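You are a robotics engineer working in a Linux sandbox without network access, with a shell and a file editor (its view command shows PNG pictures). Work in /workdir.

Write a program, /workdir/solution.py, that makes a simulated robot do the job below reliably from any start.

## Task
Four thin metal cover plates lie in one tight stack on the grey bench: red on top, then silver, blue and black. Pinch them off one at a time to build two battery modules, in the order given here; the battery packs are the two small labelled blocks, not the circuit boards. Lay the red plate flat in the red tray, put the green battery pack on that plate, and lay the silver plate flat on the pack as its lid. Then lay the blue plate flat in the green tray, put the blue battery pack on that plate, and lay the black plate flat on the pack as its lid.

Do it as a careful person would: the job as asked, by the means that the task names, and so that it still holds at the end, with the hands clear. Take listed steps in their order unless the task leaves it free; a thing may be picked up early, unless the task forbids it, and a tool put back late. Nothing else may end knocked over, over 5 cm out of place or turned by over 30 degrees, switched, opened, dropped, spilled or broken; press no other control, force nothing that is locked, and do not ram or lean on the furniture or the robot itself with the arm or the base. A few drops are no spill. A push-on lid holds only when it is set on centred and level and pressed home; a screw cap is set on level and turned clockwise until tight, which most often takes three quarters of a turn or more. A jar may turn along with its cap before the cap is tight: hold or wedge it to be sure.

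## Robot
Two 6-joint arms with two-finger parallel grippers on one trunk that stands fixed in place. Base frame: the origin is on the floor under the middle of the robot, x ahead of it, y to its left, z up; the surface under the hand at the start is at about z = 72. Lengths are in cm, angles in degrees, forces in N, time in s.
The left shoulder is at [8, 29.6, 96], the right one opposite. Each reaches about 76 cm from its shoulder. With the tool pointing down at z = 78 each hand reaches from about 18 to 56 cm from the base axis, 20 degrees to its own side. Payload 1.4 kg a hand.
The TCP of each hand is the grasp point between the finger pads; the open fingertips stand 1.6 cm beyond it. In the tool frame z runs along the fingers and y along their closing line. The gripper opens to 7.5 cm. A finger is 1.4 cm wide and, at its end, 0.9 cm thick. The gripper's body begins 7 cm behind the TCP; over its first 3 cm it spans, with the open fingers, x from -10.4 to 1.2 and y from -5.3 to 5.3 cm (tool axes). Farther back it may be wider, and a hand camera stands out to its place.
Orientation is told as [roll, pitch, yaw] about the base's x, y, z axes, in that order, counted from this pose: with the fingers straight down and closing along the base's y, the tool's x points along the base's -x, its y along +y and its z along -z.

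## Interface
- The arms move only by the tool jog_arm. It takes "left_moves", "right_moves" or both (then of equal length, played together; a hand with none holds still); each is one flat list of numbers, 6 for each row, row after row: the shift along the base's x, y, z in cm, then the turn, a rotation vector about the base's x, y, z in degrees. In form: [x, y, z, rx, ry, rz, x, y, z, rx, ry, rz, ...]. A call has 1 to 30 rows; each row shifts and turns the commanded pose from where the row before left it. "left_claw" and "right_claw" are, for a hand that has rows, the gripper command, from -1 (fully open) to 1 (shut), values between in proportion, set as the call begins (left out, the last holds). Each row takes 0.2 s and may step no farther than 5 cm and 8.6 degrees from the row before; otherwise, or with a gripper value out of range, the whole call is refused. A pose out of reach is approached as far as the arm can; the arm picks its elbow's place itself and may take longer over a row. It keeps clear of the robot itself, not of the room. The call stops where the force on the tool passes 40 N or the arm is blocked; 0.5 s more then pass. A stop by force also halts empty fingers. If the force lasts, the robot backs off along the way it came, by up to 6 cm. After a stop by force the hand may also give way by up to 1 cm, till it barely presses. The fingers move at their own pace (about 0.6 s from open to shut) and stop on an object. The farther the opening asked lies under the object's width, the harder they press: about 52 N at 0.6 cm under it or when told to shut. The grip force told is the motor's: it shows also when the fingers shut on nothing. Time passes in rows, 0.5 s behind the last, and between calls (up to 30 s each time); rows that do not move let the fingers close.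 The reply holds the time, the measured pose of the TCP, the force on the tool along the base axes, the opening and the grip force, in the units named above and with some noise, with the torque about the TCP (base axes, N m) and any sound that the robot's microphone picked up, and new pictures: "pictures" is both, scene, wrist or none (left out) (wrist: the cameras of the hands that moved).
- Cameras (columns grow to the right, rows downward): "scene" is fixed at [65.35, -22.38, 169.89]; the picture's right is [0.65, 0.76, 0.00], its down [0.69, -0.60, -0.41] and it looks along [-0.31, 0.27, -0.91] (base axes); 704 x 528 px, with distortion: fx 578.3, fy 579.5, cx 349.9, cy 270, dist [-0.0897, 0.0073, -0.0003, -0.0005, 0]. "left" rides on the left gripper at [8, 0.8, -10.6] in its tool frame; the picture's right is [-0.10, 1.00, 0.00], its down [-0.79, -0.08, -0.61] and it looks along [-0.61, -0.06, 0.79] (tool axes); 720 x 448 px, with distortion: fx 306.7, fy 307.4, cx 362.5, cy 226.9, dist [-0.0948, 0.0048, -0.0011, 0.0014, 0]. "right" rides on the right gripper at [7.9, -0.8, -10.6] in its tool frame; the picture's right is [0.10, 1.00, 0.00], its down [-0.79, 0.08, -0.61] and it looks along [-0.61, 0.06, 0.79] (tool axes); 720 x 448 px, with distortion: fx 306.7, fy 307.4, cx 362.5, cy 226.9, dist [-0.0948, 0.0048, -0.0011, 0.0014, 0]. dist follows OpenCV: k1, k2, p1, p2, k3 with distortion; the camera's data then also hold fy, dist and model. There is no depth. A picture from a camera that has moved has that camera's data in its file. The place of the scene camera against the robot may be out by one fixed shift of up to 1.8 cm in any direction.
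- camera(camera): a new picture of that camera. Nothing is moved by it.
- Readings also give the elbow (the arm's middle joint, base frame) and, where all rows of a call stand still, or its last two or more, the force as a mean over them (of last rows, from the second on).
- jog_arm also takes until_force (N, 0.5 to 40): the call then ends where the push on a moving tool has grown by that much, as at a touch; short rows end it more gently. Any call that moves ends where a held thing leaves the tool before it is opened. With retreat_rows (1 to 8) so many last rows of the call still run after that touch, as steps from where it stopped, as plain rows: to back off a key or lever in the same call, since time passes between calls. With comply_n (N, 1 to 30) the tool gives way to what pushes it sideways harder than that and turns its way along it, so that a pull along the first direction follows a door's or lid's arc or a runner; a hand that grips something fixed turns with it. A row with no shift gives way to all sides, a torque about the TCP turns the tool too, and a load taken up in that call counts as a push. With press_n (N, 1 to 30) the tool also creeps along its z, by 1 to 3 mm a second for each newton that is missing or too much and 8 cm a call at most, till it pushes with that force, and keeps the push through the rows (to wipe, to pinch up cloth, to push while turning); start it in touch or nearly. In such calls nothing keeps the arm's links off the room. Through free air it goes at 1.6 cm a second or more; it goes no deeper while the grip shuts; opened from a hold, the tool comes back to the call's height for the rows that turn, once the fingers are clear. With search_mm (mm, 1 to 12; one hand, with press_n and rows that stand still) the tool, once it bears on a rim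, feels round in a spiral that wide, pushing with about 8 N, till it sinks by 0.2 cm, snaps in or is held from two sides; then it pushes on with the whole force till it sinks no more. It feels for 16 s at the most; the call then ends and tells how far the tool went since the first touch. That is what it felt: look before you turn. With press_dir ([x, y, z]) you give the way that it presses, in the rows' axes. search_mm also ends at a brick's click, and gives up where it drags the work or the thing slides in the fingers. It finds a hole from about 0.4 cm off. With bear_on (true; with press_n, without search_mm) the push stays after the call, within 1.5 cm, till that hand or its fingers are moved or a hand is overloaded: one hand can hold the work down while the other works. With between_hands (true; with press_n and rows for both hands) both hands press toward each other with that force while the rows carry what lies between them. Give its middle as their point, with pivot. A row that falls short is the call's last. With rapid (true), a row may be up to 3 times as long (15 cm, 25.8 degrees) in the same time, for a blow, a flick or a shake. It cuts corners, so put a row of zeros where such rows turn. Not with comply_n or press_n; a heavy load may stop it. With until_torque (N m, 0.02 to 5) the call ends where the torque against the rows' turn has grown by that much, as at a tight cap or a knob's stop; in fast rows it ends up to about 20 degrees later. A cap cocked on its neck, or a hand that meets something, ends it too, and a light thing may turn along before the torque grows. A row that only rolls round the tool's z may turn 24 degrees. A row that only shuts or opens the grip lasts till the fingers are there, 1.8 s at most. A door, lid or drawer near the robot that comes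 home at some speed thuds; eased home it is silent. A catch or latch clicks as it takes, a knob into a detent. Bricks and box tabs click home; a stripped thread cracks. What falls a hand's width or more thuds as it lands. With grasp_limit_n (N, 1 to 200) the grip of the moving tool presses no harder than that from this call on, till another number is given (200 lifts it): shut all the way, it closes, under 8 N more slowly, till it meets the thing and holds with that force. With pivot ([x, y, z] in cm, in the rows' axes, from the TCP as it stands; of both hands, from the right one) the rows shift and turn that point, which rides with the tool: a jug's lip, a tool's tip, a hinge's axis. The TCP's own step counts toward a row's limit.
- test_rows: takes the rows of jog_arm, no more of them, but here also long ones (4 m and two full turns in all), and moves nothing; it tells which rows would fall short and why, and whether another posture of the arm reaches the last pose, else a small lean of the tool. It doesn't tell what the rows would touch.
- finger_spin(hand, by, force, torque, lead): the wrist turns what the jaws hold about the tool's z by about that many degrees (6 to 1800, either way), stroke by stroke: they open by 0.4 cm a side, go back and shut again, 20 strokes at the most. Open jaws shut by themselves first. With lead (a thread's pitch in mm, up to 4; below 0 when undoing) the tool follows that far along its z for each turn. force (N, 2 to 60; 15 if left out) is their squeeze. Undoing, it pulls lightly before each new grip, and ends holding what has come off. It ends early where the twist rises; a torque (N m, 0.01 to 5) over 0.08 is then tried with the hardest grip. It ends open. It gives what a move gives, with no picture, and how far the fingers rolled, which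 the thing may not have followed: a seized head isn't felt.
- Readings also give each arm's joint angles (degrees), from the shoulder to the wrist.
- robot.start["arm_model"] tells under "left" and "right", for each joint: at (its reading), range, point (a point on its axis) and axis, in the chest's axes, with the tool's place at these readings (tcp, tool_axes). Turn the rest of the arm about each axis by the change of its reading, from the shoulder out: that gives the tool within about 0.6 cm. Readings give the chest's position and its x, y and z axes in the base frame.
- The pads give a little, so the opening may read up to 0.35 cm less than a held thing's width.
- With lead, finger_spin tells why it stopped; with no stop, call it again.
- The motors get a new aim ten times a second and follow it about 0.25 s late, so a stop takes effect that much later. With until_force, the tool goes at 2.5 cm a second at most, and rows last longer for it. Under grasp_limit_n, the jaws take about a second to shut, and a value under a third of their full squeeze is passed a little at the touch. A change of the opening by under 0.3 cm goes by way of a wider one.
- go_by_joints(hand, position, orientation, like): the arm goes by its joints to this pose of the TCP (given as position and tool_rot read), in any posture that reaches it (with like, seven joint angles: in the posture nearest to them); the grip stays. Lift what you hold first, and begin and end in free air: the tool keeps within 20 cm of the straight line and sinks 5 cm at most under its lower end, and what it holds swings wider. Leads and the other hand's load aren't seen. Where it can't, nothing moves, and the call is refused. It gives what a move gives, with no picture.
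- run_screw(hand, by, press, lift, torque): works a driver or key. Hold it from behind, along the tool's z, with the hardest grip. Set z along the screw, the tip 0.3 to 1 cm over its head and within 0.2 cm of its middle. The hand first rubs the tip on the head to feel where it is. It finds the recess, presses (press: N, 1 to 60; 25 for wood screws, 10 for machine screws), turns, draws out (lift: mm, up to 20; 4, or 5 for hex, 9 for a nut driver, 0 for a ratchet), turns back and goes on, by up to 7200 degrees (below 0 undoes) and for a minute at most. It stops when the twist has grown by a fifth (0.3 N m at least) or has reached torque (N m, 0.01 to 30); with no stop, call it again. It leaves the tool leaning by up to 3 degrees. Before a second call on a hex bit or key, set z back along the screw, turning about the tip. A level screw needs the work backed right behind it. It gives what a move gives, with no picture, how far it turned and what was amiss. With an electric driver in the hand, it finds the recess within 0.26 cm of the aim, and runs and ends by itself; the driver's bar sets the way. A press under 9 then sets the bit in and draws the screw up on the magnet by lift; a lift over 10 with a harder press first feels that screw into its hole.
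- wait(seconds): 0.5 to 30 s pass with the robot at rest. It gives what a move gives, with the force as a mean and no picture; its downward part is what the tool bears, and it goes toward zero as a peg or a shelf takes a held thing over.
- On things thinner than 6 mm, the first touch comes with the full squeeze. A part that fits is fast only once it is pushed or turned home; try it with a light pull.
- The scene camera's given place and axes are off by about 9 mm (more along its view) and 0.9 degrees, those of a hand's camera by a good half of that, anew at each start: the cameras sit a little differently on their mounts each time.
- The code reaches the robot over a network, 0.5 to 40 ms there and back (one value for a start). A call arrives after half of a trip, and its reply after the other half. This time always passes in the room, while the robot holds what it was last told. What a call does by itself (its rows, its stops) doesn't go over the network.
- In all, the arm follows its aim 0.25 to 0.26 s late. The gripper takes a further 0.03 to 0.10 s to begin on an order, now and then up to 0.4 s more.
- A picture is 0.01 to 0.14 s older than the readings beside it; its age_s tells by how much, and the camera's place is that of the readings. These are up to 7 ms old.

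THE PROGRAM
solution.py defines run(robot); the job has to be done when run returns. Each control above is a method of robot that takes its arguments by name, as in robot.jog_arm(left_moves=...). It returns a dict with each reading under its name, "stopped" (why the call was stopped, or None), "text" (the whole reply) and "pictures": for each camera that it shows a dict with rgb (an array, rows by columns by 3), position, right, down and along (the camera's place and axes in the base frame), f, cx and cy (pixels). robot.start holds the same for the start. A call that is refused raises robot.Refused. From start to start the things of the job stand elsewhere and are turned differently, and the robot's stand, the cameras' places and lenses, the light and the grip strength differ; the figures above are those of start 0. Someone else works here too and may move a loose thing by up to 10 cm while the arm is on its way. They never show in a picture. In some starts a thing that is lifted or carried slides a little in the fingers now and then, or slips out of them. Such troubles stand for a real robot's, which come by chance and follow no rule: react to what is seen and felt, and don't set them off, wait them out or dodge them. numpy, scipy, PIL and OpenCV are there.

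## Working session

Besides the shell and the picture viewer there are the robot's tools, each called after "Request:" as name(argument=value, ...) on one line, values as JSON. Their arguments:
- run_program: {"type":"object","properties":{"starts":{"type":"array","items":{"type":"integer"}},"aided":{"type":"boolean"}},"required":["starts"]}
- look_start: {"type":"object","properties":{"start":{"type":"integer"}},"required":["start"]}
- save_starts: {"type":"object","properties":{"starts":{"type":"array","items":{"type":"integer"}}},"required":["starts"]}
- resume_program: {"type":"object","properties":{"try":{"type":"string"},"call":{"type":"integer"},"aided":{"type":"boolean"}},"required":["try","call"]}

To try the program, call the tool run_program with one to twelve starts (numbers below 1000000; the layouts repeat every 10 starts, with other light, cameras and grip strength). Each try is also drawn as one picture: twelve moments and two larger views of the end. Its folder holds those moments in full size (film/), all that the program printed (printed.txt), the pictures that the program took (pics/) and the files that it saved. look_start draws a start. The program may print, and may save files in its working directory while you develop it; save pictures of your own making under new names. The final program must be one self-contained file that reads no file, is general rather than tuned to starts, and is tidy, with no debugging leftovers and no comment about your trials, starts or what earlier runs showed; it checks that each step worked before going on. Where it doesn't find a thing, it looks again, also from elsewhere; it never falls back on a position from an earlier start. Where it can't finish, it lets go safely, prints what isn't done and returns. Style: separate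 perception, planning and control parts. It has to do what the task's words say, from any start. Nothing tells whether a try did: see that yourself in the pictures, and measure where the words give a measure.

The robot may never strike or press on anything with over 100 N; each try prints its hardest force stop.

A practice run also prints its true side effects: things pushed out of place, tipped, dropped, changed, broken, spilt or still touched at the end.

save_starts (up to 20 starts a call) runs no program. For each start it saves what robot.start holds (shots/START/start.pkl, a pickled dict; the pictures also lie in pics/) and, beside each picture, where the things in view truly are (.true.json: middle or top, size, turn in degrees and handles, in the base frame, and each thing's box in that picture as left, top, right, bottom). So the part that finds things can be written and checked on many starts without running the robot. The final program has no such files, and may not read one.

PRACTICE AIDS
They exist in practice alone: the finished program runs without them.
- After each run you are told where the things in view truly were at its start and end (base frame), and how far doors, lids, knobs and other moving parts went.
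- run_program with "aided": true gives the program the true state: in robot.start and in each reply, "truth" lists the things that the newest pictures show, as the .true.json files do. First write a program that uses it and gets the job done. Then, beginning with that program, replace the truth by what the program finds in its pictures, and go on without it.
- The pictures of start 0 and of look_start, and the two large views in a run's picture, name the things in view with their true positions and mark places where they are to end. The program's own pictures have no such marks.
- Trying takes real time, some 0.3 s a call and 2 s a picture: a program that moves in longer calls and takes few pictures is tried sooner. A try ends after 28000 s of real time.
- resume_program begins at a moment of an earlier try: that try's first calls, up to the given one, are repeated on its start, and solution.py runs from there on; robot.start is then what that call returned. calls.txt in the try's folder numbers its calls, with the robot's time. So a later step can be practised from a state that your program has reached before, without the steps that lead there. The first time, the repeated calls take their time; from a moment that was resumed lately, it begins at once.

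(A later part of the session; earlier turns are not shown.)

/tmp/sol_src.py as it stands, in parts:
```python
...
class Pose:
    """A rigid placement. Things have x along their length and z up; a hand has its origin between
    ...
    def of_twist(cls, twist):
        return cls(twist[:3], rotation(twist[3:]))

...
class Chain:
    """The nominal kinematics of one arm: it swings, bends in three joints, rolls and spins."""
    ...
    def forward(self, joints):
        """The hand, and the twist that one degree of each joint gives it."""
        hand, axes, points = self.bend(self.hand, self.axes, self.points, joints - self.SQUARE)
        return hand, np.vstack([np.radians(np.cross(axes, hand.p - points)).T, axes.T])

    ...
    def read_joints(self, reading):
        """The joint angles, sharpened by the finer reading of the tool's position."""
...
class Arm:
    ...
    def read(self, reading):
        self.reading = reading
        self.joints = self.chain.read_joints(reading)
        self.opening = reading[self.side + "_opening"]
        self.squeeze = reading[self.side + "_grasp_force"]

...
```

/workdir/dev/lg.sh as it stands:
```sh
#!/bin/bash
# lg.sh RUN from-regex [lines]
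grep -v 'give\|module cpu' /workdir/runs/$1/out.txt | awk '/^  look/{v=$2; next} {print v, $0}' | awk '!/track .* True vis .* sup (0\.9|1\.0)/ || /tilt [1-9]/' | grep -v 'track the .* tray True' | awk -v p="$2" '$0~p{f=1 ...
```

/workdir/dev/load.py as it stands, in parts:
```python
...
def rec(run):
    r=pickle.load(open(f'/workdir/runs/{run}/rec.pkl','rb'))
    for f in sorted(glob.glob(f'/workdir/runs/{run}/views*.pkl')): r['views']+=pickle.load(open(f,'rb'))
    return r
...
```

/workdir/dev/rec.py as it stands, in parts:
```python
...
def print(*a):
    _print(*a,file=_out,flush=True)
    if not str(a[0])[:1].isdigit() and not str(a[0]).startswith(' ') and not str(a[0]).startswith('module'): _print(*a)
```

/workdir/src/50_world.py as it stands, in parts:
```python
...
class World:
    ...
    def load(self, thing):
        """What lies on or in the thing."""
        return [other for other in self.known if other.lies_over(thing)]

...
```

Request:
run_program(starts=[241,250,251,252,253,254,255,256,257,258], aided=true)

```text
start 241: the program ran to its end; ended at 811 s after 439 calls; force stops 0; side effects: none; picture: runs/044_start241/film.png
truly, at the start (base frame, cm): aluminium plate middle [44.0, -27.0, 72.7], turned -90.0 degrees; red rework tray middle [33.6, 4.8, 73.2], turned -2.0 degrees; battery pack middle [47.9, 22.4, 73.1], turned 20.0 degrees; aluminium plate middle [44.0, -27.0, 72.5], turned -90.0 degrees; aluminium plate middle [44.0, -27.0, 72.3], turned -90.0 degrees; green pass tray middle [42.0, -13.0, 73.2], turned 0.0 degrees; battery pack middle [53.3, 5.0, 73.1], turned 2.0 degrees; aluminium plate middle [44.0, -27.0, 72.1], turned -90.0 degrees; circuit board middle [58.0, -27.0, 72.9], turned -86.0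 degrees; inspect button middle [65.0, 37.0, 78.7], slid to -0.0 (shut 0.0, open 0.4); test button middle [59.2, -44.0, 77.2], slid to -0.0 (shut 0.0, open 0.4); hex key middle [65.5, -31.0, 72.2], turned -85.0 degrees; flash button middle [59.2, -49.0, 77.2], slid to -0.0 (shut 0.0, open 0.4); engrave button middle [65.0, 45.0, 78.7], slid to -0.0 (shut 0.0, open 0.4); reset button middle [73.0, 34.5, 78.7], slid to -0.0 (shut 0.0, open 0.4)
truly, at the end (base frame, cm): aluminium plate middle [29.4, 9.6, 72.5], turned -101.0 degrees; red rework tray middle [33.9, 7.9, 73.2], turned -11.0 degrees; battery pack middle [29.3, 9.8, 73.7], turned 169.0 degrees; aluminium plate middle [29.1, 9.8, 74.9], turned -100.0 degrees; aluminium plate middle [36.5, -10.6, 72.5], turned -89.0 degrees; green pass tray middle [36.2, -10.5, 73.2], turned 0.0 degrees; battery pack middle [36.1, -10.6, 73.7], turned 1.0 degrees; aluminium plate middle [36.2, -10.5, 74.9], turned -89.0 degrees; flash button middle [59.2, -49.0, 77.2], slid to -0.0 (shut 0.0, open 0.4); test button middle [59.2, -44.0, 77.2], slid to -0.0 (shut 0.0, open 0.4); engrave button middle [65.0, 45.0, 78.7], slid to -0.0 (shut 0.0, open 0.4); main switch middle [65.0, 55.0, 79.1], turned to 0.0 degrees (shut 0.0, open 90.0); inspect button middle [65.0, 37.0, 78.7], slid to -0.0 (shut 0.0, open 0.4); circuit board middle [58.0, -27.0, 72.9], turned -86.0 degrees; tester lid clamp middle [67.1, -61.8, 81.7], turned to 90.0 degrees (shut 0.0, open 90.0); hex key middle [65.5, -31.0, 72.2], turned -85.0 degrees
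truly, parts that move: inspect button slides from 0 (shut) to 4 (open) mm: -0 at the start, -0 to -0 on the way, -0 at the end; test button slides from 0 (shut) to 4 (open) mm: -0 at the start, -0 to -0 on the way, -0 at the end; flash button slides from 0 (shut) to 4 (open) mm: -0 at the start, -0 to -0 on the way, -0 at the end; engrave button slides from 0 (shut) to 4 (open) mm: -0 at the start, -0 to -0 on the way, -0 at the end; reset button slides from 0 (shut) to 4 (open) mm: -0 at the start, -0 to -0 on the way, -0 at the end; main switch turns from 0 (shut) to 90 (open) degrees: 0 at the start, 0 to 0 on the way, 0 at the end; tester lid clamp turns from 0 (shut) to 90 (open) degrees: 90 at the start, 90 to 90 on the way, 90 at the end; tester lid turns from 0 (shut) to 100 (open) degrees: -0 at the start, -0 to -0 on the way, -0 at the end
the right arm stopped: stopped in row 15 (right hand): the held thing left the tool; the commanded pose is now the measured one
ASIDE the green pack False
the green pack is not to be seen where it was
DRAG the red plate n169 [34.43  8.65 72.38] tilt 0 to [29.73 10.36 72.4 ]
ASIDE the silver plate False
the left arm stopped: stopped in row 11 (left hand): the held thing left the tool; the commanded pose is now the measured one
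the left arm stopped: stopped in row 9 (left hand): the held thing left the tool; the commanded pose is now the measured one
end n439 t810 cpu 124

start 250: the program ran to its end; ended at 540 s after 290 calls; force stops 0; side effects: none; picture: runs/044_start250/film.png
truly, at the start (base frame, cm): aluminium plate middle [44.0, -27.0, 72.7], turned -90.0 degrees; red rework tray middle [46.4, 4.5, 73.2], turned 173.0 degrees; battery pack middle [43.0, 22.5, 73.1], turned -158.0 degrees; aluminium plate middle [44.0, -27.0, 72.5], turned -90.0 degrees; aluminium plate middle [44.0, -27.0, 72.3], turned -90.0 degrees; green pass tray middle [42.0, -13.0, 73.2], turned 0.0 degrees; battery pack middle [56.1, 25.4, 73.1], turned -132.0 degrees; aluminium plate middle [44.0, -27.0, 72.1], turned -90.0 degrees; circuit board middle [58.0, -27.0, 72.9], turned -86.0 degrees; hex key middle [65.5, -31.0, 72.2], turned -85.0 degrees; test button middle [59.2, -44.0, 77.2], slid to -0.0 (shut 0.0, open 0.4); flash button middle [59.2, -49.0, 77.2], slid to -0.0 (shut 0.0, open 0.4); inspect button middle [65.0, 37.0, 78.7], slid to -0.0 (shut 0.0, open 0.4)
truly, at the end (base frame, cm): aluminium plate middle [44.7, 4.5, 72.5], turned -67.0 degrees; red rework tray middle [46.4, 4.5, 73.2], turned 173.0 degrees; aluminium plate middle [44.5, 4.1, 74.9], turned -67.0 degrees; aluminium plate middle [42.2, -12.7, 72.5], turned -90.0 degrees; green pass tray middle [42.2, -13.0, 73.2], turned 0.0 degrees; battery pack middle [42.0, -12.6, 73.7], turned -180.0 degrees; aluminium plate middle [41.8, -12.3, 74.9], turned -90.0 degrees; flash button middle [59.2, -49.0, 77.2], slid to -0.0 (shut 0.0, open 0.4); test button middle [59.2, -44.0, 77.2], slid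 to -0.0 (shut 0.0, open 0.4); engrave button middle [65.0, 45.0, 78.7], slid to -0.0 (shut 0.0, open 0.4); main switch middle [65.0, 55.0, 79.1], turned to 0.0 degrees (shut 0.0, open 90.0); inspect button middle [65.0, 37.0, 78.7], slid to -0.0 (shut 0.0, open 0.4); circuit board middle [58.0, -27.0, 72.9], turned -86.0 degrees; tester lid clamp middle [67.1, -61.8, 81.7], turned to 90.0 degrees (shut 0.0, open 90.0); hex key middle [65.5, -31.0, 72.2], turned -85.0 degrees; tester lid middle [72.8, -52.0, 80.0], turned to -0.0 degrees (shut 0.0, open 100.0)
truly, parts that move: test button slides from 0 (shut) to 4 (open) mm: -0 at the start, -0 to -0 on the way, -0 at the end; flash button slides from 0 (shut) to 4 (open) mm: -0 at the start, -0 to -0 on the way, -0 at the end; inspect button slides from 0 (shut) to 4 (open) mm: -0 at the start, -0 to -0 on the way, -0 at the end; engrave button slides from 0 (shut) to 4 (open) mm: -0 at the start, -0 to -0 on the way, -0 at the end; main switch turns from 0 (shut) to 90 (open) degrees: 0 at the start, 0 to 0 on the way, 0 at the end; tester lid clamp turns from 0 (shut) to 90 (open) degrees: 90 at the start, 90 to 90 on the way, 90 at the end; kitchen scale tare button slides from 0 (shut) to 2 (open) mm: -0 at the start, -0 to -0 on the way, -0 at the end; reset button slides from 0 (shut) to 4 (open) mm: -0 at the start, -0 to -0 on the way, -0 at the end
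the right arm stopped: stopped in row 1 (right hand): the held thing left the tool; the commanded pose is now the measured one
end n290 t540 cpu 52

start 251: the program ran to its end; ended at 432 s after 243 calls; force stops 0; side effects: none; picture: runs/044_start251/film.png
truly, at the start (base frame, cm): aluminium plate middle [44.0, -27.0, 72.7], turned -90.0 degrees; red rework tray middle [33.6, 4.8, 73.2], turned -2.0 degrees; battery pack middle [47.9, 22.4, 73.1], turned 20.0 degrees; aluminium plate middle [44.0, -27.0, 72.5], turned -90.0 degrees; aluminium plate middle [44.0, -27.0, 72.3], turned -90.0 degrees; green pass tray middle [42.0, -13.0, 73.2], turned 0.0 degrees; battery pack middle [53.3, 5.0, 73.1], turned 2.0 degrees; aluminium plate middle [44.0, -27.0, 72.1], turned -90.0 degrees; flash button middle [59.2, -49.0, 77.2], slid to -0.0 (shut 0.0, open 0.4); test button middle [59.2, -44.0, 77.2], slid to -0.0 (shut 0.0, open 0.4)
truly, at the end (base frame, cm): aluminium plate middle [39.1, 3.3, 72.5], turned -91.0 degrees; red rework tray middle [33.6, 4.8, 73.2], turned -2.0 degrees; aluminium plate middle [38.9, 2.9, 74.9], turned -91.0 degrees; aluminium plate middle [41.9, -12.8, 72.5], turned -90.0 degrees; green pass tray middle [42.0, -13.1, 73.2], turned 0.0 degrees; battery pack middle [41.7, -13.2, 73.7], turned 1.0 degrees; aluminium plate middle [41.5, -13.2, 74.9], turned -89.0 degrees; flash button middle [59.2, -49.0, 77.2], slid to -0.0 (shut 0.0, open 0.4); engrave button middle [65.0, 45.0, 78.7], slid to -0.0 (shut 0.0, open 0.4); main switch middle [65.0, 55.0, 79.1], turned to 0.0 degrees (shut 0.0, open 90.0); circuit board middle [58.0, -27.0, 72.9], turned -86.0 degrees; inspect button middle [65.0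, 37.0, 78.7], slid to -0.0 (shut 0.0, open 0.4); tester lid clamp middle [67.1, -61.8, 81.7], turned to 90.0 degrees (shut 0.0, open 90.0); hex key middle [65.5, -31.0, 72.2], turned -85.0 degrees; tester lid middle [72.8, -52.0, 80.0], turned to -0.0 degrees (shut 0.0, open 100.0)
truly, parts that move: flash button slides from 0 (shut) to 4 (open) mm: -0 at the start, -0 to -0 on the way, -0 at the end; test button slides from 0 (shut) to 4 (open) mm: -0 at the start, -0 to -0 on the way, -0 at the end; engrave button slides from 0 (shut) to 4 (open) mm: -0 at the start, -0 to -0 on the way, -0 at the end; main switch turns from 0 (shut) to 90 (open) degrees: 0 at the start, 0 to 0 on the way, 0 at the end; inspect button slides from 0 (shut) to 4 (open) mm: -0 at the start, -0 to -0 on the way, -0 at the end; tester lid clamp turns from 0 (shut) to 90 (open) degrees: 90 at the start, 90 to 90 on the way, 90 at the end; tester lid turns from 0 (shut) to 100 (open) degrees: -0 at the start, -0 to -0 on the way, -0 at the end; kitchen scale tare button slides from 0 (shut) to 2 (open) mm: -0 at the start, -0 to -0 on the way, -0 at the end
the right arm stopped: stopped in row 15 (right hand): the held thing left the tool; the commanded pose is now the measured one
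end n243 t432 cpu 44

start 252: the program ran to its end; ended at 528 s after 277 calls; force stops 0; side effects: none; picture: runs/044_start252/film.png
truly, at the start (base frame, cm): aluminium plate middle [49.0, -27.0, 72.7], turned -90.0 degrees; red rework tray middle [42.8, 13.1, 73.2], turned 45.0 degrees; battery pack middle [42.9, 29.4, 73.1], turned 86.0 degrees; aluminium plate middle [49.0, -27.0, 72.5], turned -90.0 degrees; aluminium plate middle [49.0, -27.0, 72.3], turned -90.0 degrees; green pass tray middle [47.0, -13.0, 73.2], turned 0.0 degrees; battery pack middle [65.0, 20.9, 73.1], turned -110.0 degrees; aluminium plate middle [49.0, -27.0, 72.1], turned -90.0 degrees; inspect button middle [70.0, 37.0, 78.7], slid to -0.0 (shut 0.0, open 0.4); circuit board middle [63.0, -27.0, 72.9], turned -86.0 degrees
truly, at the end (base frame, cm): aluminium plate middle [39.8, 9.9, 72.5], turned -60.0 degrees; red rework tray middle [42.7, 13.1, 73.2], turned 45.0 degrees; battery pack middle [39.8, 9.9, 73.7], turned 30.0 degrees; aluminium plate middle [39.8, 10.0, 74.9], turned -60.0 degrees; aluminium plate middle [45.3, -12.8, 72.5], turned -90.0 degrees; green pass tray middle [47.3, -13.1, 73.2], turned 0.0 degrees; battery pack middle [45.2, -12.9, 73.7], turned -180.0 degrees; aluminium plate middle [45.1, -12.5, 74.9], turned -90.0 degrees; flash button middle [64.2, -49.0, 77.2], slid to -0.0 (shut 0.0, open 0.4); test button middle [64.2, -44.0, 77.2], slid to -0.0 (shut 0.0, open 0.4); engrave button middle [70.0, 45.0, 78.7], slid to -0.0 (shut 0.0, open 0.4); circuit board middle [63.0, -27.0, 72.9], turned -86.0 degrees; inspect button middle [70.0, 37.0, 78.7], slid to -0.0 (shut 0.0, open 0.4)
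truly, parts that move: inspect button slides from 0 (shut) to 4 (open) mm: -0 at the start, -0 to -0 on the way, -0 at the end; engrave button slides from 0 (shut) to 4 (open) mm: -0 at the start, -0 to -0 on the way, -0 at the end; main switch turns from 0 (shut) to 90 (open) degrees: 0 at the start, 0 to 0 on the way, 0 at the end; flash button slides from 0 (shut) to 4 (open) mm: -0 at the start, -0 to -0 on the way, -0 at the end; test button slides from 0 (shut) to 4 (open) mm: -0 at the start, -0 to -0 on the way, -0 at the end; reset button slides from 0 (shut) to 4 (open) mm: -0 at the start, -0 to -0 on the way, -0 at the end; kitchen scale tare button slides from 0 (shut) to 2 (open) mm: -0 at the start, -0 to -0 on the way, -0 at the end; tester lid turns from 0 (shut) to 100 (open) degrees: -0 at the start, -0 to -0 on the way, -0 at the end
end n277 t528 cpu 51

start 253: the program ran to its end; ended at 488 s after 267 calls; force stops 0; side effects: none; picture: runs/044_start253/film.png
truly, at the start (base frame, cm): aluminium plate middle [44.0, -22.0, 72.7], turned -90.0 degrees; red rework tray middle [32.7, 10.6, 73.2], turned 174.0 degrees; battery pack middle [29.0, 31.6, 73.1], turned 121.0 degrees; aluminium plate middle [44.0, -22.0, 72.5], turned -90.0 degrees; aluminium plate middle [44.0, -22.0, 72.3], turned -90.0 degrees; green pass tray middle [41.4, -6.1, 73.2], turned -178.0 degrees; battery pack middle [57.9, 16.7, 73.1], turned -116.0 degrees; aluminium plate middle [44.0, -22.0, 72.1], turned -90.0 degrees; flash button middle [59.2, -44.0, 77.2], slid to -0.0 (shut 0.0, open 0.4); test button middle [59.2, -39.0, 77.2], slid to -0.0 (shut 0.0, open 0.4); circuit board middle [58.0, -22.0, 72.9], turned -86.0 degrees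; tester lid clamp middle [67.1, -56.8, 81.7], turned to 90.0 degrees (shut 0.0, open 90.0); inspect button middle [65.0, 42.0, 78.7], slid to -0.0 (shut 0.0, open 0.4)
truly, at the end (base frame, cm): aluminium plate middle [31.0, 10.7, 72.5], turned -6.0 degrees; red rework tray middle [32.7, 10.6, 73.2], turned 174.0 degrees; aluminium plate middle [31.0, 10.9, 74.9], turned -5.0 degrees; aluminium plate middle [41.5, -5.8, 72.5], turned -88.0 degrees; green pass tray middle [41.6, -6.1, 73.2], turned -178.0 degrees; battery pack middle [41.4, -5.9, 73.7], turned -178.0 degrees; aluminium plate middle [41.1, -5.7, 74.9], turned -87.0 degrees; flash button middle [59.2, -44.0, 77.2], slid to -0.0 (shut 0.0, open 0.4); test button middle [59.2, -39.0, 77.2], slid to -0.0 (shut 0.0, open 0.4); engrave button middle [65.0, 50.0, 78.7], slid to -0.0 (shut 0.0, open 0.4); inspect button middle [65.0, 42.0, 78.7], slid to -0.0 (shut 0.0, open 0.4); main switch middle [65.0, 60.0, 79.1], turned to 0.0 degrees (shut 0.0, open 90.0); tester lid clamp middle [67.1, -56.8, 81.7], turned to 90.0 degrees (shut 0.0, open 90.0); circuit board middle [58.0, -22.0, 72.9], turned -86.0 degrees; tester lid middle [72.8, -47.0, 80.0], turned to -0.0 degrees (shut 0.0, open 100.0)
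truly, parts that move: flash button slides from 0 (shut) to 4 (open) mm: -0 at the start, -0 to -0 on the way, -0 at the end; test button slides from 0 (shut) to 4 (open) mm: -0 at the start, -0 to -0 on the way, -0 at the end; tester lid clamp turns from 0 (shut) to 90 (open) degrees: 90 at the start, 90 to 90 on the way, 90 at the end; inspect button slides from 0 (shut) to 4 (open) mm: -0 at the start, -0 to -0 on the way, -0 at the end; engrave button slides from 0 (shut) to 4 (open) mm: -0 at the start, -0 to -0 on the way, -0 at the end; main switch turns from 0 (shut) to 90 (open) degrees: 0 at the start, 0 to 0 on the way, 0 at the end; tester lid turns from 0 (shut) to 100 (open) degrees: -0 at the start, -0 to -0 on the way, -0 at the end; kitchen scale tare button slides from 0 (shut) to 2 (open) mm: -0 at the start, -0 to -0 on the way, -0 at the end
the right arm stopped: stopped in row 10 (right hand): the held thing left the tool; the commanded pose is now the measured one
end n267 t488 cpu 52

start 254: the program ran to its end; ended at 737 s after 403 calls; force stops 0; side effects: none; picture: runs/044_start254/film.png
truly, at the start (base frame, cm): aluminium plate middle [44.0, -27.0, 72.7], turned -90.0 degrees; red rework tray middle [36.7, 6.7, 73.2], turned 98.0 degrees; battery pack middle [45.4, 34.8, 73.1], turned -132.0 degrees; aluminium plate middle [44.0, -27.0, 72.5], turned -90.0 degrees; aluminium plate middle [44.0, -27.0, 72.3], turned -90.0 degrees; green pass tray middle [42.0, -13.0, 73.2], turned 0.0 degrees; battery pack middle [52.5, 16.1, 73.1], turned 24.0 degrees; aluminium plate middle [44.0, -27.0, 72.1], turned -90.0 degrees
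truly, at the end (base frame, cm): aluminium plate middle [36.4, 6.9, 72.5], turned -82.0 degrees; red rework tray middle [36.5, 6.6, 73.2], turned 98.0 degrees; battery pack middle [36.4, 6.5, 73.7], turned -172.0 degrees; aluminium plate middle [36.3, 6.6, 74.9], turned -82.0 degrees; aluminium plate middle [38.6, -13.2, 72.5], turned -91.0 degrees; green pass tray middle [42.2, -13.0, 73.2], turned 0.0 degrees; battery pack middle [38.3, -12.9, 73.7], turned -1.0 degrees; aluminium plate middle [38.0, -12.9, 74.9], turned -90.0 degrees; flash button middle [59.2, -49.0, 77.2], slid to -0.0 (shut 0.0, open 0.4); engrave button middle [65.0, 45.0, 78.7], slid to -0.0 (shut 0.0, open 0.4); main switch middle [65.0, 55.0, 79.1], turned to 0.0 degrees (shut 0.0, open 90.0); inspect button middle [65.0, 37.0, 78.7], slid to -0.0 (shut 0.0, open 0.4); circuit board middle [58.0, -27.0, 72.9], turned -86.0 degrees; tester lid clamp middle [67.1, -61.8, 81.7], turned to 90.0 degrees (shut 0.0, open 90.0); hex key middle [65.5, -31.0, 72.2], turned -85.0 degrees; tester lid middle [72.8, -52.0, 80.0], turned to -0.0 degrees (shut 0.0, open 100.0)
truly, parts that move: engrave button slides from 0 (shut) to 4 (open) mm: -0 at the start, -0 to -0 on the way, -0 at the end; main switch turns from 0 (shut) to 90 (open) degrees: 0 at the start, 0 to 0 on the way, 0 at the end; inspect button slides from 0 (shut) to 4 (open) mm: -0 at the start, -0 to -0 on the way, -0 at the end; flash button slides from 0 (shut) to 4 (open) mm: -0 at the start, -0 to -0 on the way, -0 at the end; test button slides from 0 (shut) to 4 (open) mm: -0 at the start, -0 to -0 on the way, -0 at the end; tester lid clamp turns from 0 (shut) to 90 (open) degrees: 90 at the start, 90 to 90 on the way, 90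 at the end; tester lid turns from 0 (shut) to 100 (open) degrees: -0 at the start, -0 to -0 on the way, -0 at the end; kitchen scale tare button slides from 0 (shut) to 2 (open) mm: -0 at the start, -0 to -0 on the way, -0 at the end
the right hand lost its load
the right arm stopped: stopped in row 10 (right hand): the held thing left the tool; the commanded pose is now the measured one
ASIDE the blue pack False
DRAG the blue plate n263 [ 42.42 -11.49  72.39] tilt 0 to [ 37.72 -13.2   72.4 ]
DRAG the black plate n281 [ 47.99 -13.99  72.4 ] tilt 0 to [ 45.64 -13.13  72.4 ]
ASIDE the black plate False
end n403 t736 cpu 89

start 255: the program ran to its end; ended at 436 s after 244 calls; force stops 0; side effects: none; picture: runs/044_start255/film.png
truly, at the start (base frame, cm): aluminium plate middle [44.0, -27.0, 72.7], turned -90.0 degrees; red rework tray middle [36.2, 2.9, 73.2], turned 1.0 degrees; battery pack middle [33.4, 20.8, 73.1], turned 143.0 degrees; aluminium plate middle [44.0, -27.0, 72.5], turned -90.0 degrees; aluminium plate middle [44.0, -27.0, 72.3], turned -90.0 degrees; green pass tray middle [42.0, -13.0, 73.2], turned 0.0 degrees; battery pack middle [50.4, 22.6, 73.1], turned -68.0 degrees; aluminium plate middle [44.0, -27.0, 72.1], turned -90.0 degrees; inspect button middle [65.0, 37.0, 78.7], slid to -0.0 (shut 0.0, open 0.4); circuit board middle [58.0, -27.0, 72.9], turned -86.0 degrees; engrave button middle [65.0, 45.0, 78.7], slid to -0.0 (shut 0.0, open 0.4); reset button middle [73.0, 34.5, 78.7], slid to -0.0 (shut 0.0, open 0.4)
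truly, at the end (base frame, cm): aluminium plate middle [36.4, 2.8, 72.5], turned 1.0 degrees; red rework tray middle [36.2, 2.9, 73.2], turned 1.0 degrees; aluminium plate middle [36.3, 2.8, 74.9], turned 0.0 degrees; aluminium plate middle [40.1, -12.9, 72.5], turned -90.0 degrees; green pass tray middle [42.2, -13.0, 73.2], turned 0.0 degrees; battery pack middle [39.8, -12.9, 73.7], turned -179.0 degrees; aluminium plate middle [39.8, -12.6, 74.9], turned -89.0 degrees; engrave button middle [65.0, 45.0, 78.7], slid to -0.0 (shut 0.0, open 0.4); main switch middle [65.0, 55.0, 79.1], turned to 0.0 degrees (shut 0.0, open 90.0); inspect button middle [65.0, 37.0, 78.7], slid to -0.0 (shut 0.0, open 0.4); circuit board middle [58.0, -27.0, 72.9], turned -86.0 degrees; tester lid clamp middle [67.1, -61.8, 81.7], turned to 90.0 degrees (shut 0.0, open 90.0); hex key middle [65.5, -31.0, 72.2], turned -85.0 degrees
truly, parts that move: inspect button slides from 0 (shut) to 4 (open) mm: -0 at the start, -0 to -0 on the way, -0 at the end; engrave button slides from 0 (shut) to 4 (open) mm: -0 at the start, -0 to -0 on the way, -0 at the end; reset button slides from 0 (shut) to 4 (open) mm: -0 at the start, -0 to -0 on the way, -0 at the end; main switch turns from 0 (shut) to 90 (open) degrees: 0 at the start, 0 to 0 on the way, 0 at the end; flash button slides from 0 (shut) to 4 (open) mm: -0 at the start, -0 to -0 on the way, -0 at the end; test button slides from 0 (shut) to 4 (open) mm: -0 at the start, -0 to -0 on the way, -0 at the end; tester lid clamp turns from 0 (shut) to 90 (open) degrees: 90 at the start, 90 to 90 on the way, 90 at the end; tester lid turns from 0 (shut) to 100 (open) degrees: -0 at the start, -0 to -0 on the way, -0 at the end
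end n244 t436 cpu 44

start 256: the program ran to its end; ended at 675 s after 311 calls; force stops 0; side effects: none; picture: runs/044_start256/film.png
truly, at the start (base frame, cm): aluminium plate middle [44.0, -27.0, 72.7], turned -90.0 degrees; red rework tray middle [43.3, 8.1, 73.2], turned 19.0 degrees; battery pack middle [33.9, 29.2, 73.1], turned 43.0 degrees; aluminium plate middle [44.0, -27.0, 72.5], turned -90.0 degrees; aluminium plate middle [44.0, -27.0, 72.3], turned -90.0 degrees; green pass tray middle [47.2, -12.3, 73.2], turned -4.0 degrees; battery pack middle [60.3, 13.8, 73.1], turned -31.0 degrees; aluminium plate middle [44.0, -27.0, 72.1], turned -90.0 degrees; test button middle [59.2, -44.0, 77.2], slid to -0.0 (shut 0.0, open 0.4); inspect button middle [65.0, 37.0, 78.7], slid to -0.0 (shut 0.0, open 0.4); flash button middle [59.2, -49.0, 77.2], slid to -0.0 (shut 0.0, open 0.4); circuit board middle [58.0, -27.0, 72.9], turned -86.0 degrees; reset button middle [73.0, 34.5, 78.7], slid to -0.0 (shut 0.0, open 0.4); engrave button middle [65.0, 45.0, 78.7], slid to -0.0 (shut 0.0, open 0.4)
truly, at the end (base frame, cm): aluminium plate middle [41.7, 7.3, 72.5], turned -57.0 degrees; red rework tray middle [43.1, 8.0, 73.2], turned 19.0 degrees; aluminium plate middle [41.5, 7.2, 74.9], turned -57.0 degrees; aluminium plate middle [45.3, -11.9, 72.5], turned -4.0 degrees; green pass tray middle [47.2, -12.1, 73.2], turned -4.0 degrees; battery pack middle [45.1, -11.7, 73.7], turned -95.0 degrees; aluminium plate middle [44.8, -11.8, 74.9], turned -4.0 degrees; flash button middle [59.2, -49.0, 77.2], slid to -0.0 (shut 0.0, open 0.4); test button middle [59.2, -44.0, 77.2], slid to -0.0 (shut 0.0, open 0.4); engrave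 button middle [65.0, 45.0, 78.7], slid to -0.0 (shut 0.0, open 0.4); circuit board middle [58.0, -27.0, 72.9], turned -86.0 degrees; inspect button middle [65.0, 37.0, 78.7], slid to -0.0 (shut 0.0, open 0.4); tester lid clamp middle [67.1, -61.8, 81.7], turned to 90.0 degrees (shut 0.0, open 90.0); hex key middle [65.5, -31.0, 72.2], turned -85.0 degrees; tester lid middle [72.8, -52.0, 80.0], turned to -0.0 degrees (shut 0.0, open 100.0)
truly, parts that move: test button slides from 0 (shut) to 4 (open) mm: -0 at the start, -0 to -0 on the way, -0 at the end; inspect button slides from 0 (shut) to 4 (open) mm: -0 at the start, -0 to -0 on the way, -0 at the end; flash button slides from 0 (shut) to 4 (open) mm: -0 at the start, -0 to -0 on the way, -0 at the end; reset button slides from 0 (shut) to 4 (open) mm: -0 at the start, -0 to -0 on the way, -0 at the end; engrave button slides from 0 (shut) to 4 (open) mm: -0 at the start, -0 to -0 on the way, -0 at the end; main switch turns from 0 (shut) to 90 (open) degrees: 0 at the start, 0 to 0 on the way, 0 at the end; tester lid clamp turns from 0 (shut) to 90 (open) degrees: 90 at the start, 90 to 90 on the way, 90 at the end; kitchen scale tare button slides from 0 (shut) to 2 (open) mm: -0 at the start, -0 to -0 on the way, -0 at the end
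the left arm stopped: stopped in row 11 (left hand): the held thing left the tool; the commanded pose is now the measured one
DRAG the blue pack n197 [56.73  2.37 72.  ] tilt 0 to [54.98 -0.66 72.  ]
the fingers did not get down to the blue pack
DRAG the blue pack n209 [56.7   2.37 71.99] tilt 0 to [54.95 -0.66 72.  ]
the fingers did not get down to the blue pack
DRAG the blue pack n221 [56.76  2.36 71.98] tilt 0 to [55.01 -0.67 72.  ]
the fingers did not get down to the blue pack
DRAG the blue pack n233 [56.79  2.35 71.98] tilt 0 to [55.04 -0.68 72.  ]
the fingers did not get down to the blue pack
end n311 t675 cpu 145

start 257: the program ran to its end; ended at 664 s after 363 calls; force stops 0; side effects: none; picture: runs/044_start257/film.png
truly, at the start (base frame, cm): aluminium plate middle [44.0, -22.0, 72.7], turned -90.0 degrees; red rework tray middle [42.0, 7.0, 73.2], turned 0.0 degrees; battery pack middle [34.2, 20.5, 73.1], turned 45.0 degrees; aluminium plate middle [44.0, -22.0, 72.5], turned -90.0 degrees; aluminium plate middle [44.0, -22.0, 72.3], turned -90.0 degrees; green pass tray middle [42.0, -8.0, 73.2], turned 0.0 degrees; battery pack middle [50.3, 25.2, 73.1], turned -169.0 degrees; aluminium plate middle [44.0, -22.0, 72.1], turned -90.0 degrees; circuit board middle [58.0, -22.0, 72.9], turned -86.0 degrees; hex key middle [65.5, -26.0, 72.2], turned -85.0 degrees; inspect button middle [65.0, 42.0, 78.7], slid to -0.0 (shut 0.0, open 0.4); test button middle [59.2, -39.0, 77.2], slid to -0.0 (shut 0.0, open 0.4)
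truly, at the end (base frame, cm): aluminium plate middle [41.7, 7.1, 72.5], turned -30.0 degrees; red rework tray middle [42.0, 7.0, 73.2], turned 0.0 degrees; aluminium plate middle [41.6, 7.5, 74.9], turned -29.0 degrees; aluminium plate middle [40.0, -8.0, 72.5], turned -90.0 degrees; green pass tray middle [42.2, -8.0, 73.2], turned 0.0 degrees; battery pack middle [40.2, -8.6, 73.7], turned -180.0 degrees; aluminium plate middle [39.9, -8.4, 74.9], turned -90.0 degrees; engrave button middle [65.0, 50.0, 78.7], slid to -0.0 (shut 0.0, open 0.4); inspect button middle [65.0, 42.0, 78.7], slid to -0.0 (shut 0.0, open 0.4); tester lid clamp middle [67.1, -56.8, 81.7], turned to 90.0 degrees (shut 0.0, open 90.0); main switch middle [65.0, 60.0, 79.1], turned to 0.0 degrees (shut 0.0, open 90.0); circuit board middle [58.0, -22.0, 72.9], turned -86.0 degrees; hex key middle [65.5, -26.0, 72.2], turned -85.0 degrees; tester lid middle [72.8, -47.0, 80.0], turned to -0.0 degrees (shut 0.0, open 100.0)
truly, parts that move: inspect button slides from 0 (shut) to 4 (open) mm: -0 at the start, -0 to -0 on the way, -0 at the end; test button slides from 0 (shut) to 4 (open) mm: -0 at the start, -0 to -0 on the way, -0 at the end; engrave button slides from 0 (shut) to 4 (open) mm: -0 at the start, -0 to -0 on the way, -0 at the end; main switch turns from 0 (shut) to 90 (open) degrees: 0 at the start, 0 to 0 on the way, 0 at the end; flash button slides from 0 (shut) to 4 (open) mm: -0 at the start, -0 to -0 on the way, -0 at the end; tester lid clamp turns from 0 (shut) to 90 (open) degrees: 90 at the start, 90 to 90 on the way, 90 at the end; tester lid turns from 0 (shut) to 100 (open) degrees: -0 at the start, -0 to -0 on the way, -0 at the end; kitchen scale tare button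 slides from 0 (shut) to 2 (open) mm: -0 at the start, -0 to -0 on the way, -0 at the end
the right arm stopped: stopped in row 8 (right hand): the held thing left the tool; the commanded pose is now the measured one
DRAG the red plate n79 [ 48.09 -13.15  73.74] tilt 18 to [ 46.94 -12.19  73.59]
the right arm stopped: stopped in row 6 (right hand): the held thing left the tool; the commanded pose is now the measured one
the right hand does not settle
end n363 t664 cpu 80

start 258: the program ran to its end; ended at 448 s after 247 calls; force stops 0; side effects: none; picture: runs/044_start258/film.png
truly, at the start (base frame, cm): aluminium plate middle [44.0, -22.0, 72.7], turned -90.0 degrees; red rework tray middle [36.1, 9.8, 73.2], turned -171.0 degrees; battery pack middle [31.6, 26.1, 73.1], turned 63.0 degrees; aluminium plate middle [44.0, -22.0, 72.5], turned -90.0 degrees; aluminium plate middle [44.0, -22.0, 72.3], turned -90.0 degrees; green pass tray middle [46.3, -7.8, 73.2], turned 174.0 degrees; battery pack middle [53.2, 30.1, 73.1], turned -35.0 degrees; aluminium plate middle [44.0, -22.0, 72.1], turned -90.0 degrees; flash button middle [59.2, -44.0, 77.2], slid to -0.0 (shut 0.0, open 0.4); test button middle [59.2, -39.0, 77.2], slid to -0.0 (shut 0.0, open 0.4); tester lid clamp middle [67.1, -56.8, 81.7], turned to 90.0 degrees (shut 0.0, open 90.0); circuit board middle [58.0, -22.0, 72.9], turned -86.0 degrees; tester lid middle [72.8, -47.0, 80.0], turned to -0.0 degrees (shut 0.0, open 100.0); sprung pin bed middle [73.0, -47.0, 76.8], slid to -0.0 (shut 0.0, open 0.1); hex key middle [65.5, -26.0, 72.2], turned -85.0 degrees; inspect button middle [65.0, 42.0, 78.7], slid to -0.0 (shut 0.0, open 0.4)
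truly, at the end (base frame, cm): aluminium plate middle [35.8, 10.0, 72.5], turned -51.0 degrees; red rework tray middle [35.9, 9.6, 73.2], turned -171.0 degrees; aluminium plate middle [35.8, 9.7, 74.9], turned -52.0 degrees; aluminium plate middle [46.5, -7.9, 72.5], turned -6.0 degrees; green pass tray middle [46.3, -7.8, 73.2], turned 174.0 degrees; battery pack middle [46.4, -7.7, 73.7], turned -97.0 degrees; aluminium plate middle [46.4, -7.8, 74.9], turned -5.0 degrees; flash button middle [59.2, -44.0, 77.2], slid to -0.0 (shut 0.0, open 0.4); test button middle [59.2, -39.0, 77.2], slid to -0.0 (shut 0.0, open 0.4); engrave button middle [65.0, 50.0, 78.7], slid to -0.0 (shut 0.0, open 0.4); inspect button middle [65.0, 42.0, 78.7], slid to -0.0 (shut 0.0, open 0.4); main switch middle [65.0, 60.0, 79.1], turned to 0.0 degrees (shut 0.0, open 90.0); tester lid clamp middle [67.1, -56.8, 81.7], turned to 90.0 degrees (shut 0.0, open 90.0); circuit board middle [58.0, -22.0, 72.9], turned -86.0 degrees; tester lid middle [72.8, -47.0, 80.0], turned to -0.0 degrees (shut 0.0, open 100.0)
truly, parts that move: flash button slides from 0 (shut) to 4 (open) mm: -0 at the start, -0 to -0 on the way, -0 at the end; test button slides from 0 (shut) to 4 (open) mm: -0 at the start, -0 to -0 on the way, -0 at the end; tester lid clamp turns from 0 (shut) to 90 (open) degrees: 90 at the start, 90 to 90 on the way, 90 at the end; tester lid turns from 0 (shut) to 100 (open) degrees: -0 at the start, -0 to -0 on the way, -0 at the end; sprung pin bed slides from 0 (shut) to 1 (open) mm: -0 at the start, -0 to -0 on the way, -0 at the end; inspect button slides from 0 (shut) to 4 (open) mm: -0 at the start, -0 to -0 on the way, -0 at the end; engrave button slides from 0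 (shut) to 4 (open) mm: -0 at the start, -0 to -0 on the way, -0 at the end; main switch turns from 0 (shut) to 90 (open) degrees: 0 at the start, 0 to 0 on the way, 0 at the end
end n247 t448 cpu 44
```

```bash
cd /workdir; dev/lg.sh 044_start256 'STOP' 60; cat dev/sv.py
```

```text
v38    STOP 183 stopped in row 11 (left hand): the held thing left the tool; the commanded pose is now the measured one
v38 the left arm stopped: stopped in row 11 (left hand): the held thing left the tool; the commanded pose is now the measured one
v38   let go n183 t325 [  6.23   5.12   3.79   1.78 -30.47  11.47]
v38  FIND the blue pack n184 [ 42.16  61.16 -17.31   1.69]
v39     seek the blue pack  True cpu 1.3 merit 0.98 vis 0.99 at [56.83  2.48 72.  ] err [ 0.02 -0.34 -0.  ] yaw -0 tilt 0/0
v41   dragplan the blue pack   cpu 9.8 ('left', array([  0.8 ,   0.62,   2.2 ,  -6.97, -29.46, -25.98]))
v41 DRAG the blue pack n197 [56.73  2.37 72.  ] tilt 0 to [54.98 -0.66 72.  ]
v43 the fingers did not get down to the blue pack
v44   dragplan the blue pack   cpu 14.5 ('left', array([  0.8 ,   0.62,   2.2 , -22.64, -24.07, -84.16]))
v44 DRAG the blue pack n209 [56.7   2.37 71.99] tilt 0 to [54.95 -0.66 72.  ]
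v45     track the blue pack True vis 0.89 sup 0.85 sur 2 err [-0.07 -0.44 -0.01] yaw -1 tilt 0/0
v46     track the blue pack True vis 0.89 sup 0.66 sur 4 err [-0.04 -0.44 -0.02] yaw -1 tilt 0/0
v46 the fingers did not get down to the blue pack
v47   dragplan the blue pack   cpu 14.5 ('left', array([  0.8 ,   0.62,   2.2 , -14.86, -27.51, -55.03]))
v47 DRAG the blue pack n221 [56.76  2.36 71.98] tilt 0 to [55.01 -0.67 72.  ]
v48     track the blue pack True vis 0.82 sup 0.84 sur 2 err [-0.13 -0.46 -0.02] yaw -1 tilt 0/0
v49     track the blue pack False vis 0.79 sup 0.63 sur 2 err [-0.13 -0.46 -0.02] yaw -1 tilt 0/0
v49     seek the blue pack  False cpu 14.8 merit 0.59 vis 0.93 at [71.32  4.58 72.  ] 
v49     track the blue pack True vis 0.79 sup 0.64 sur 2 err [-0.11 -0.45 -0.02] yaw -1 tilt 0/0
v49 the fingers did not get down to the blue pack
v50   dragplan the blue pack   cpu 14.6 ('left', array([  0.  ,  -0.12,   2.2 ,  -7.05, -29.43, -25.76]))
v50 DRAG the blue pack n233 [56.79  2.35 71.98] tilt 0 to [55.04 -0.68 72.  ]
v51     track the blue pack True vis 1.00 sup 0.78 sur 11 err [-0.39 -0.46 -0.02] yaw 0 tilt 0/0
v52     track the blue pack True vis 0.87 sup 0.77 sur 15 err [-0.37 -0.44 -0.02] yaw 0 tilt 0/0
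v52 the fingers did not get down to the blue pack
v53     track the blue plate True vis 1.00 sup 0.84 sur 3 err [-0.34 -0.42  0.01] yaw -0 tilt 0/0
v53  TAKE the blue pack n246 t526 left deep risk 4.7 strain 0.0 [  1.98   0.     1.05  -6.83 -30.96  -1.89]
v54     track the blue pack False vis 1.00 sup 0.84 sur 27 err [-0.46 -0.46 -0.02] yaw 0 tilt 0/0
v54     seek the blue pack  True cpu 1.9 merit 0.98 vis 1.00 at [57.37  2.38 72.  ] err [ 0.03 -0.43  0.  ] yaw -1 tilt 0/0
v55     track the blue pack True vis 1.00 sup 0.89 sur 2 err [ 0.01 -0.4  -0.  ] yaw -0 tilt 0/0
v55   clasp True n253 t540 [-0.18 -0.04 -0.21 -0.11 -0.19 -0.17] 3.72 35.3
v56     track the blue plate True vis 0.63 sup 0.83 sur 2 err [-0.34 -0.44  0.02] yaw -0 tilt 0/0
v56   let go n261 t555 [ 0.04  0.14  0.37  0.11  0.43 -0.3 ]
v57     track the blue pack True vis 0.89 sup 0.80 sur 0 err [-0.3  -0.42  0.02] yaw 1 tilt 0/0
v57   RESULT the blue pack [   0.08   -0.21    0.      0.17   -0.02 -178.91]
v58  TAKE the black plate n271 t576 right shallow risk 0.6 strain 0.0 [  0.    0.    0.1   0.    0.  180. ]
v61   felt 0.11 deeper 0.00 [ 0.    0.    0.11 -0.05 -0.   -0.  ]
v61     shut [ 0.02  0.17 -0.07] 4.88 16.5
v61   pinch True n291 t607 [ 0.02  0.17 -0.07  0.23  0.28  0.18] 4.88 16.5
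v62     track the blue pack False vis 0.31 sup 0.58 sur 8 err [-0.33 -0.33  0.02] yaw 0 tilt 0/0
v62     seek the blue pack  False cpu 17.4 merit 0.33 vis 0.88 at [ 41.14 -10.66  72.61] 
v62     track the blue pack True vis 0.31 sup 0.59 sur 8 err [-0.43 -0.3   0.03] yaw 0 tilt 0/0
v62   let go n299 t638 [-0.08 -0.18 -0.1  -0.1   0.49  0.16]
v63   RESULT the black plate [ -0.09  -0.22   0.01  -0.14  -0.   179.82]
v64     track the green pack None  err [ 0.06 -0.1  -0.01] yaw -0 tilt 0/0
v64     track the red plate None  err [ 0.06 -0.25 -0.01] yaw -0 tilt 0/0
v65     track the black plate True vis 1.00 sup 0.67 sur 2 err [-0.2  -0.37  0.03] yaw -1 tilt 0/0
v65     track the blue pack None  err [-0.43 -0.29  0.03] yaw 0 tilt 0/0
v65     track the blue plate None  err [-0.48 -0.4   0.01] yaw -1 tilt 0/0
v65 end n311 t675 cpu 145
exec(open('/workdir/dev/load.py').read())
run=sys.argv[1]; r=rec(run); ims=[]
for i in sys.argv[2:]:
    v,W,V=gv(run,r,int(i.rstrip('r'))); im=v.rgb.copy() if i.endswith('r') else annotated(v,W); cv2.putText(im,i,(5,20),0,.7,(255,255,0),2); ims.append(im)
show(ims,2 if len(ims)>1 else 1)
```

```bash
cd /workdir; cat > /tmp/a.py <<'EOF'
exec(open('/workdir/dev/load.py').read())
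run='044_start256'; r=rec(run)
ch=Chain(r['start'],'left')
for i in (43,52):
    V=r['views'][i]; n=V['n']; h0=Pose.of_twist(V['hand']); 
    off=h0@ch.forward(V['joints'])[0].inverse
    print(i,n,h0.p,[ (t['centre'],t['yaw']) for t in V['truth'] if 'pack' in t['name']])
    for k in range(n-1,n+6):
        name,kw,o=r['log'][k]
        if 'left_position' not in o: continue
        j=ch.read_joints(o); print(k+1,name,len(kw.get('left_moves',[]))//6,(off@ch.forward(j)[0]).p,j,o['left_contact_force'],o['left_opening'])
EOF
python /tmp/a.py; grep -n 'give' runs/044_start256/out.txt | tail -12; python dev/sv.py 044_start256 43 52
```

```text
43 202 [56.9   3.45 76.44] [([41.5, 7.3, 73.7], 33.0), ([56.8, 2.8, 73.1], -63.0)]
203 jog_arm 7 [57.12  3.2  74.38] [ 30.69  63.46  59.73  29.54 105.79  25.79] [0.2, -0.1, 2.8] 0.63
204 jog_arm 2 [57.15  3.26 74.34] [ 30.61  63.52  59.71  29.52 105.74  25.8 ] [-4.7, 2.2, 3.4] 0.63
205 jog_arm 1 [57.18  3.28 74.46] [ 30.6   63.42  59.63  29.66 105.79  25.79] [0.0, 0.8, 0.4] 1.81
206 jog_arm 3 [57.26  3.15 74.66] [ 30.67  63.    60.18  29.01 105.81  25.8 ] [10.0, -6.5, -3.3] 1.81
207 jog_arm 7 [57.03  3.45 76.85] [ 30.58  61.03  58.5   33.63 105.81  25.75] [-0.2, 0.6, -2.8] 1.81
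208 jog_arm 24 [29.06 48.41 89.34] [-36.51  15.95 100.89  63.03  91.7   -7.8 ] [3.4, 1.7, -0.3] 1.81
52 238 [56.87  2.29 76.72] [([41.5, 7.3, 73.7], 33.0), ([57.2, 2.8, 73.1], -64.0)]
239 jog_arm 7 [56.79  2.12 74.42] [ 31.81  64.64  57.24  31.37 106.31  27.12] [1.2, -0.7, 4.4] 0.61
240 jog_arm 2 [56.79  2.11 74.38] [ 31.83  64.68  57.26  31.28 106.31  27.12] [-4.3, 2.3, 3.7] 0.61
241 jog_arm 1 [56.82  2.12 74.49] [ 31.8   64.61  57.13  31.44 106.29  27.06] [-0.1, -0.1, 1.7] 1.78
242 jog_arm 3 [56.86  2.03 74.56] [ 31.89  64.34  57.63  30.85 106.39  27.09] [-0.2, -0.3, -0.3] 1.78
243 jog_arm 7 [56.75  2.3  76.89] [ 31.75  62.28  55.94  35.25 106.32  27.03] [-0.2, 0.0, -3.1] 1.78
244 jog_arm 16 [ 47.01 -12.87  78.7 ] [ 50.47  69.27  38.91  48.12 112.25  39.81] [-4.0, 5.2, -0.5] 1.78
73:    give 0.06
84:    give 0.04
85:    give 0.03
93:    give 0.02
122:    give 0.05
131:    give 0.06
142:    give 0.07
151:    give 0.04
164:    give 0.00
177:    give 0.02
178:    give 0.03
188:    give 0.01
```

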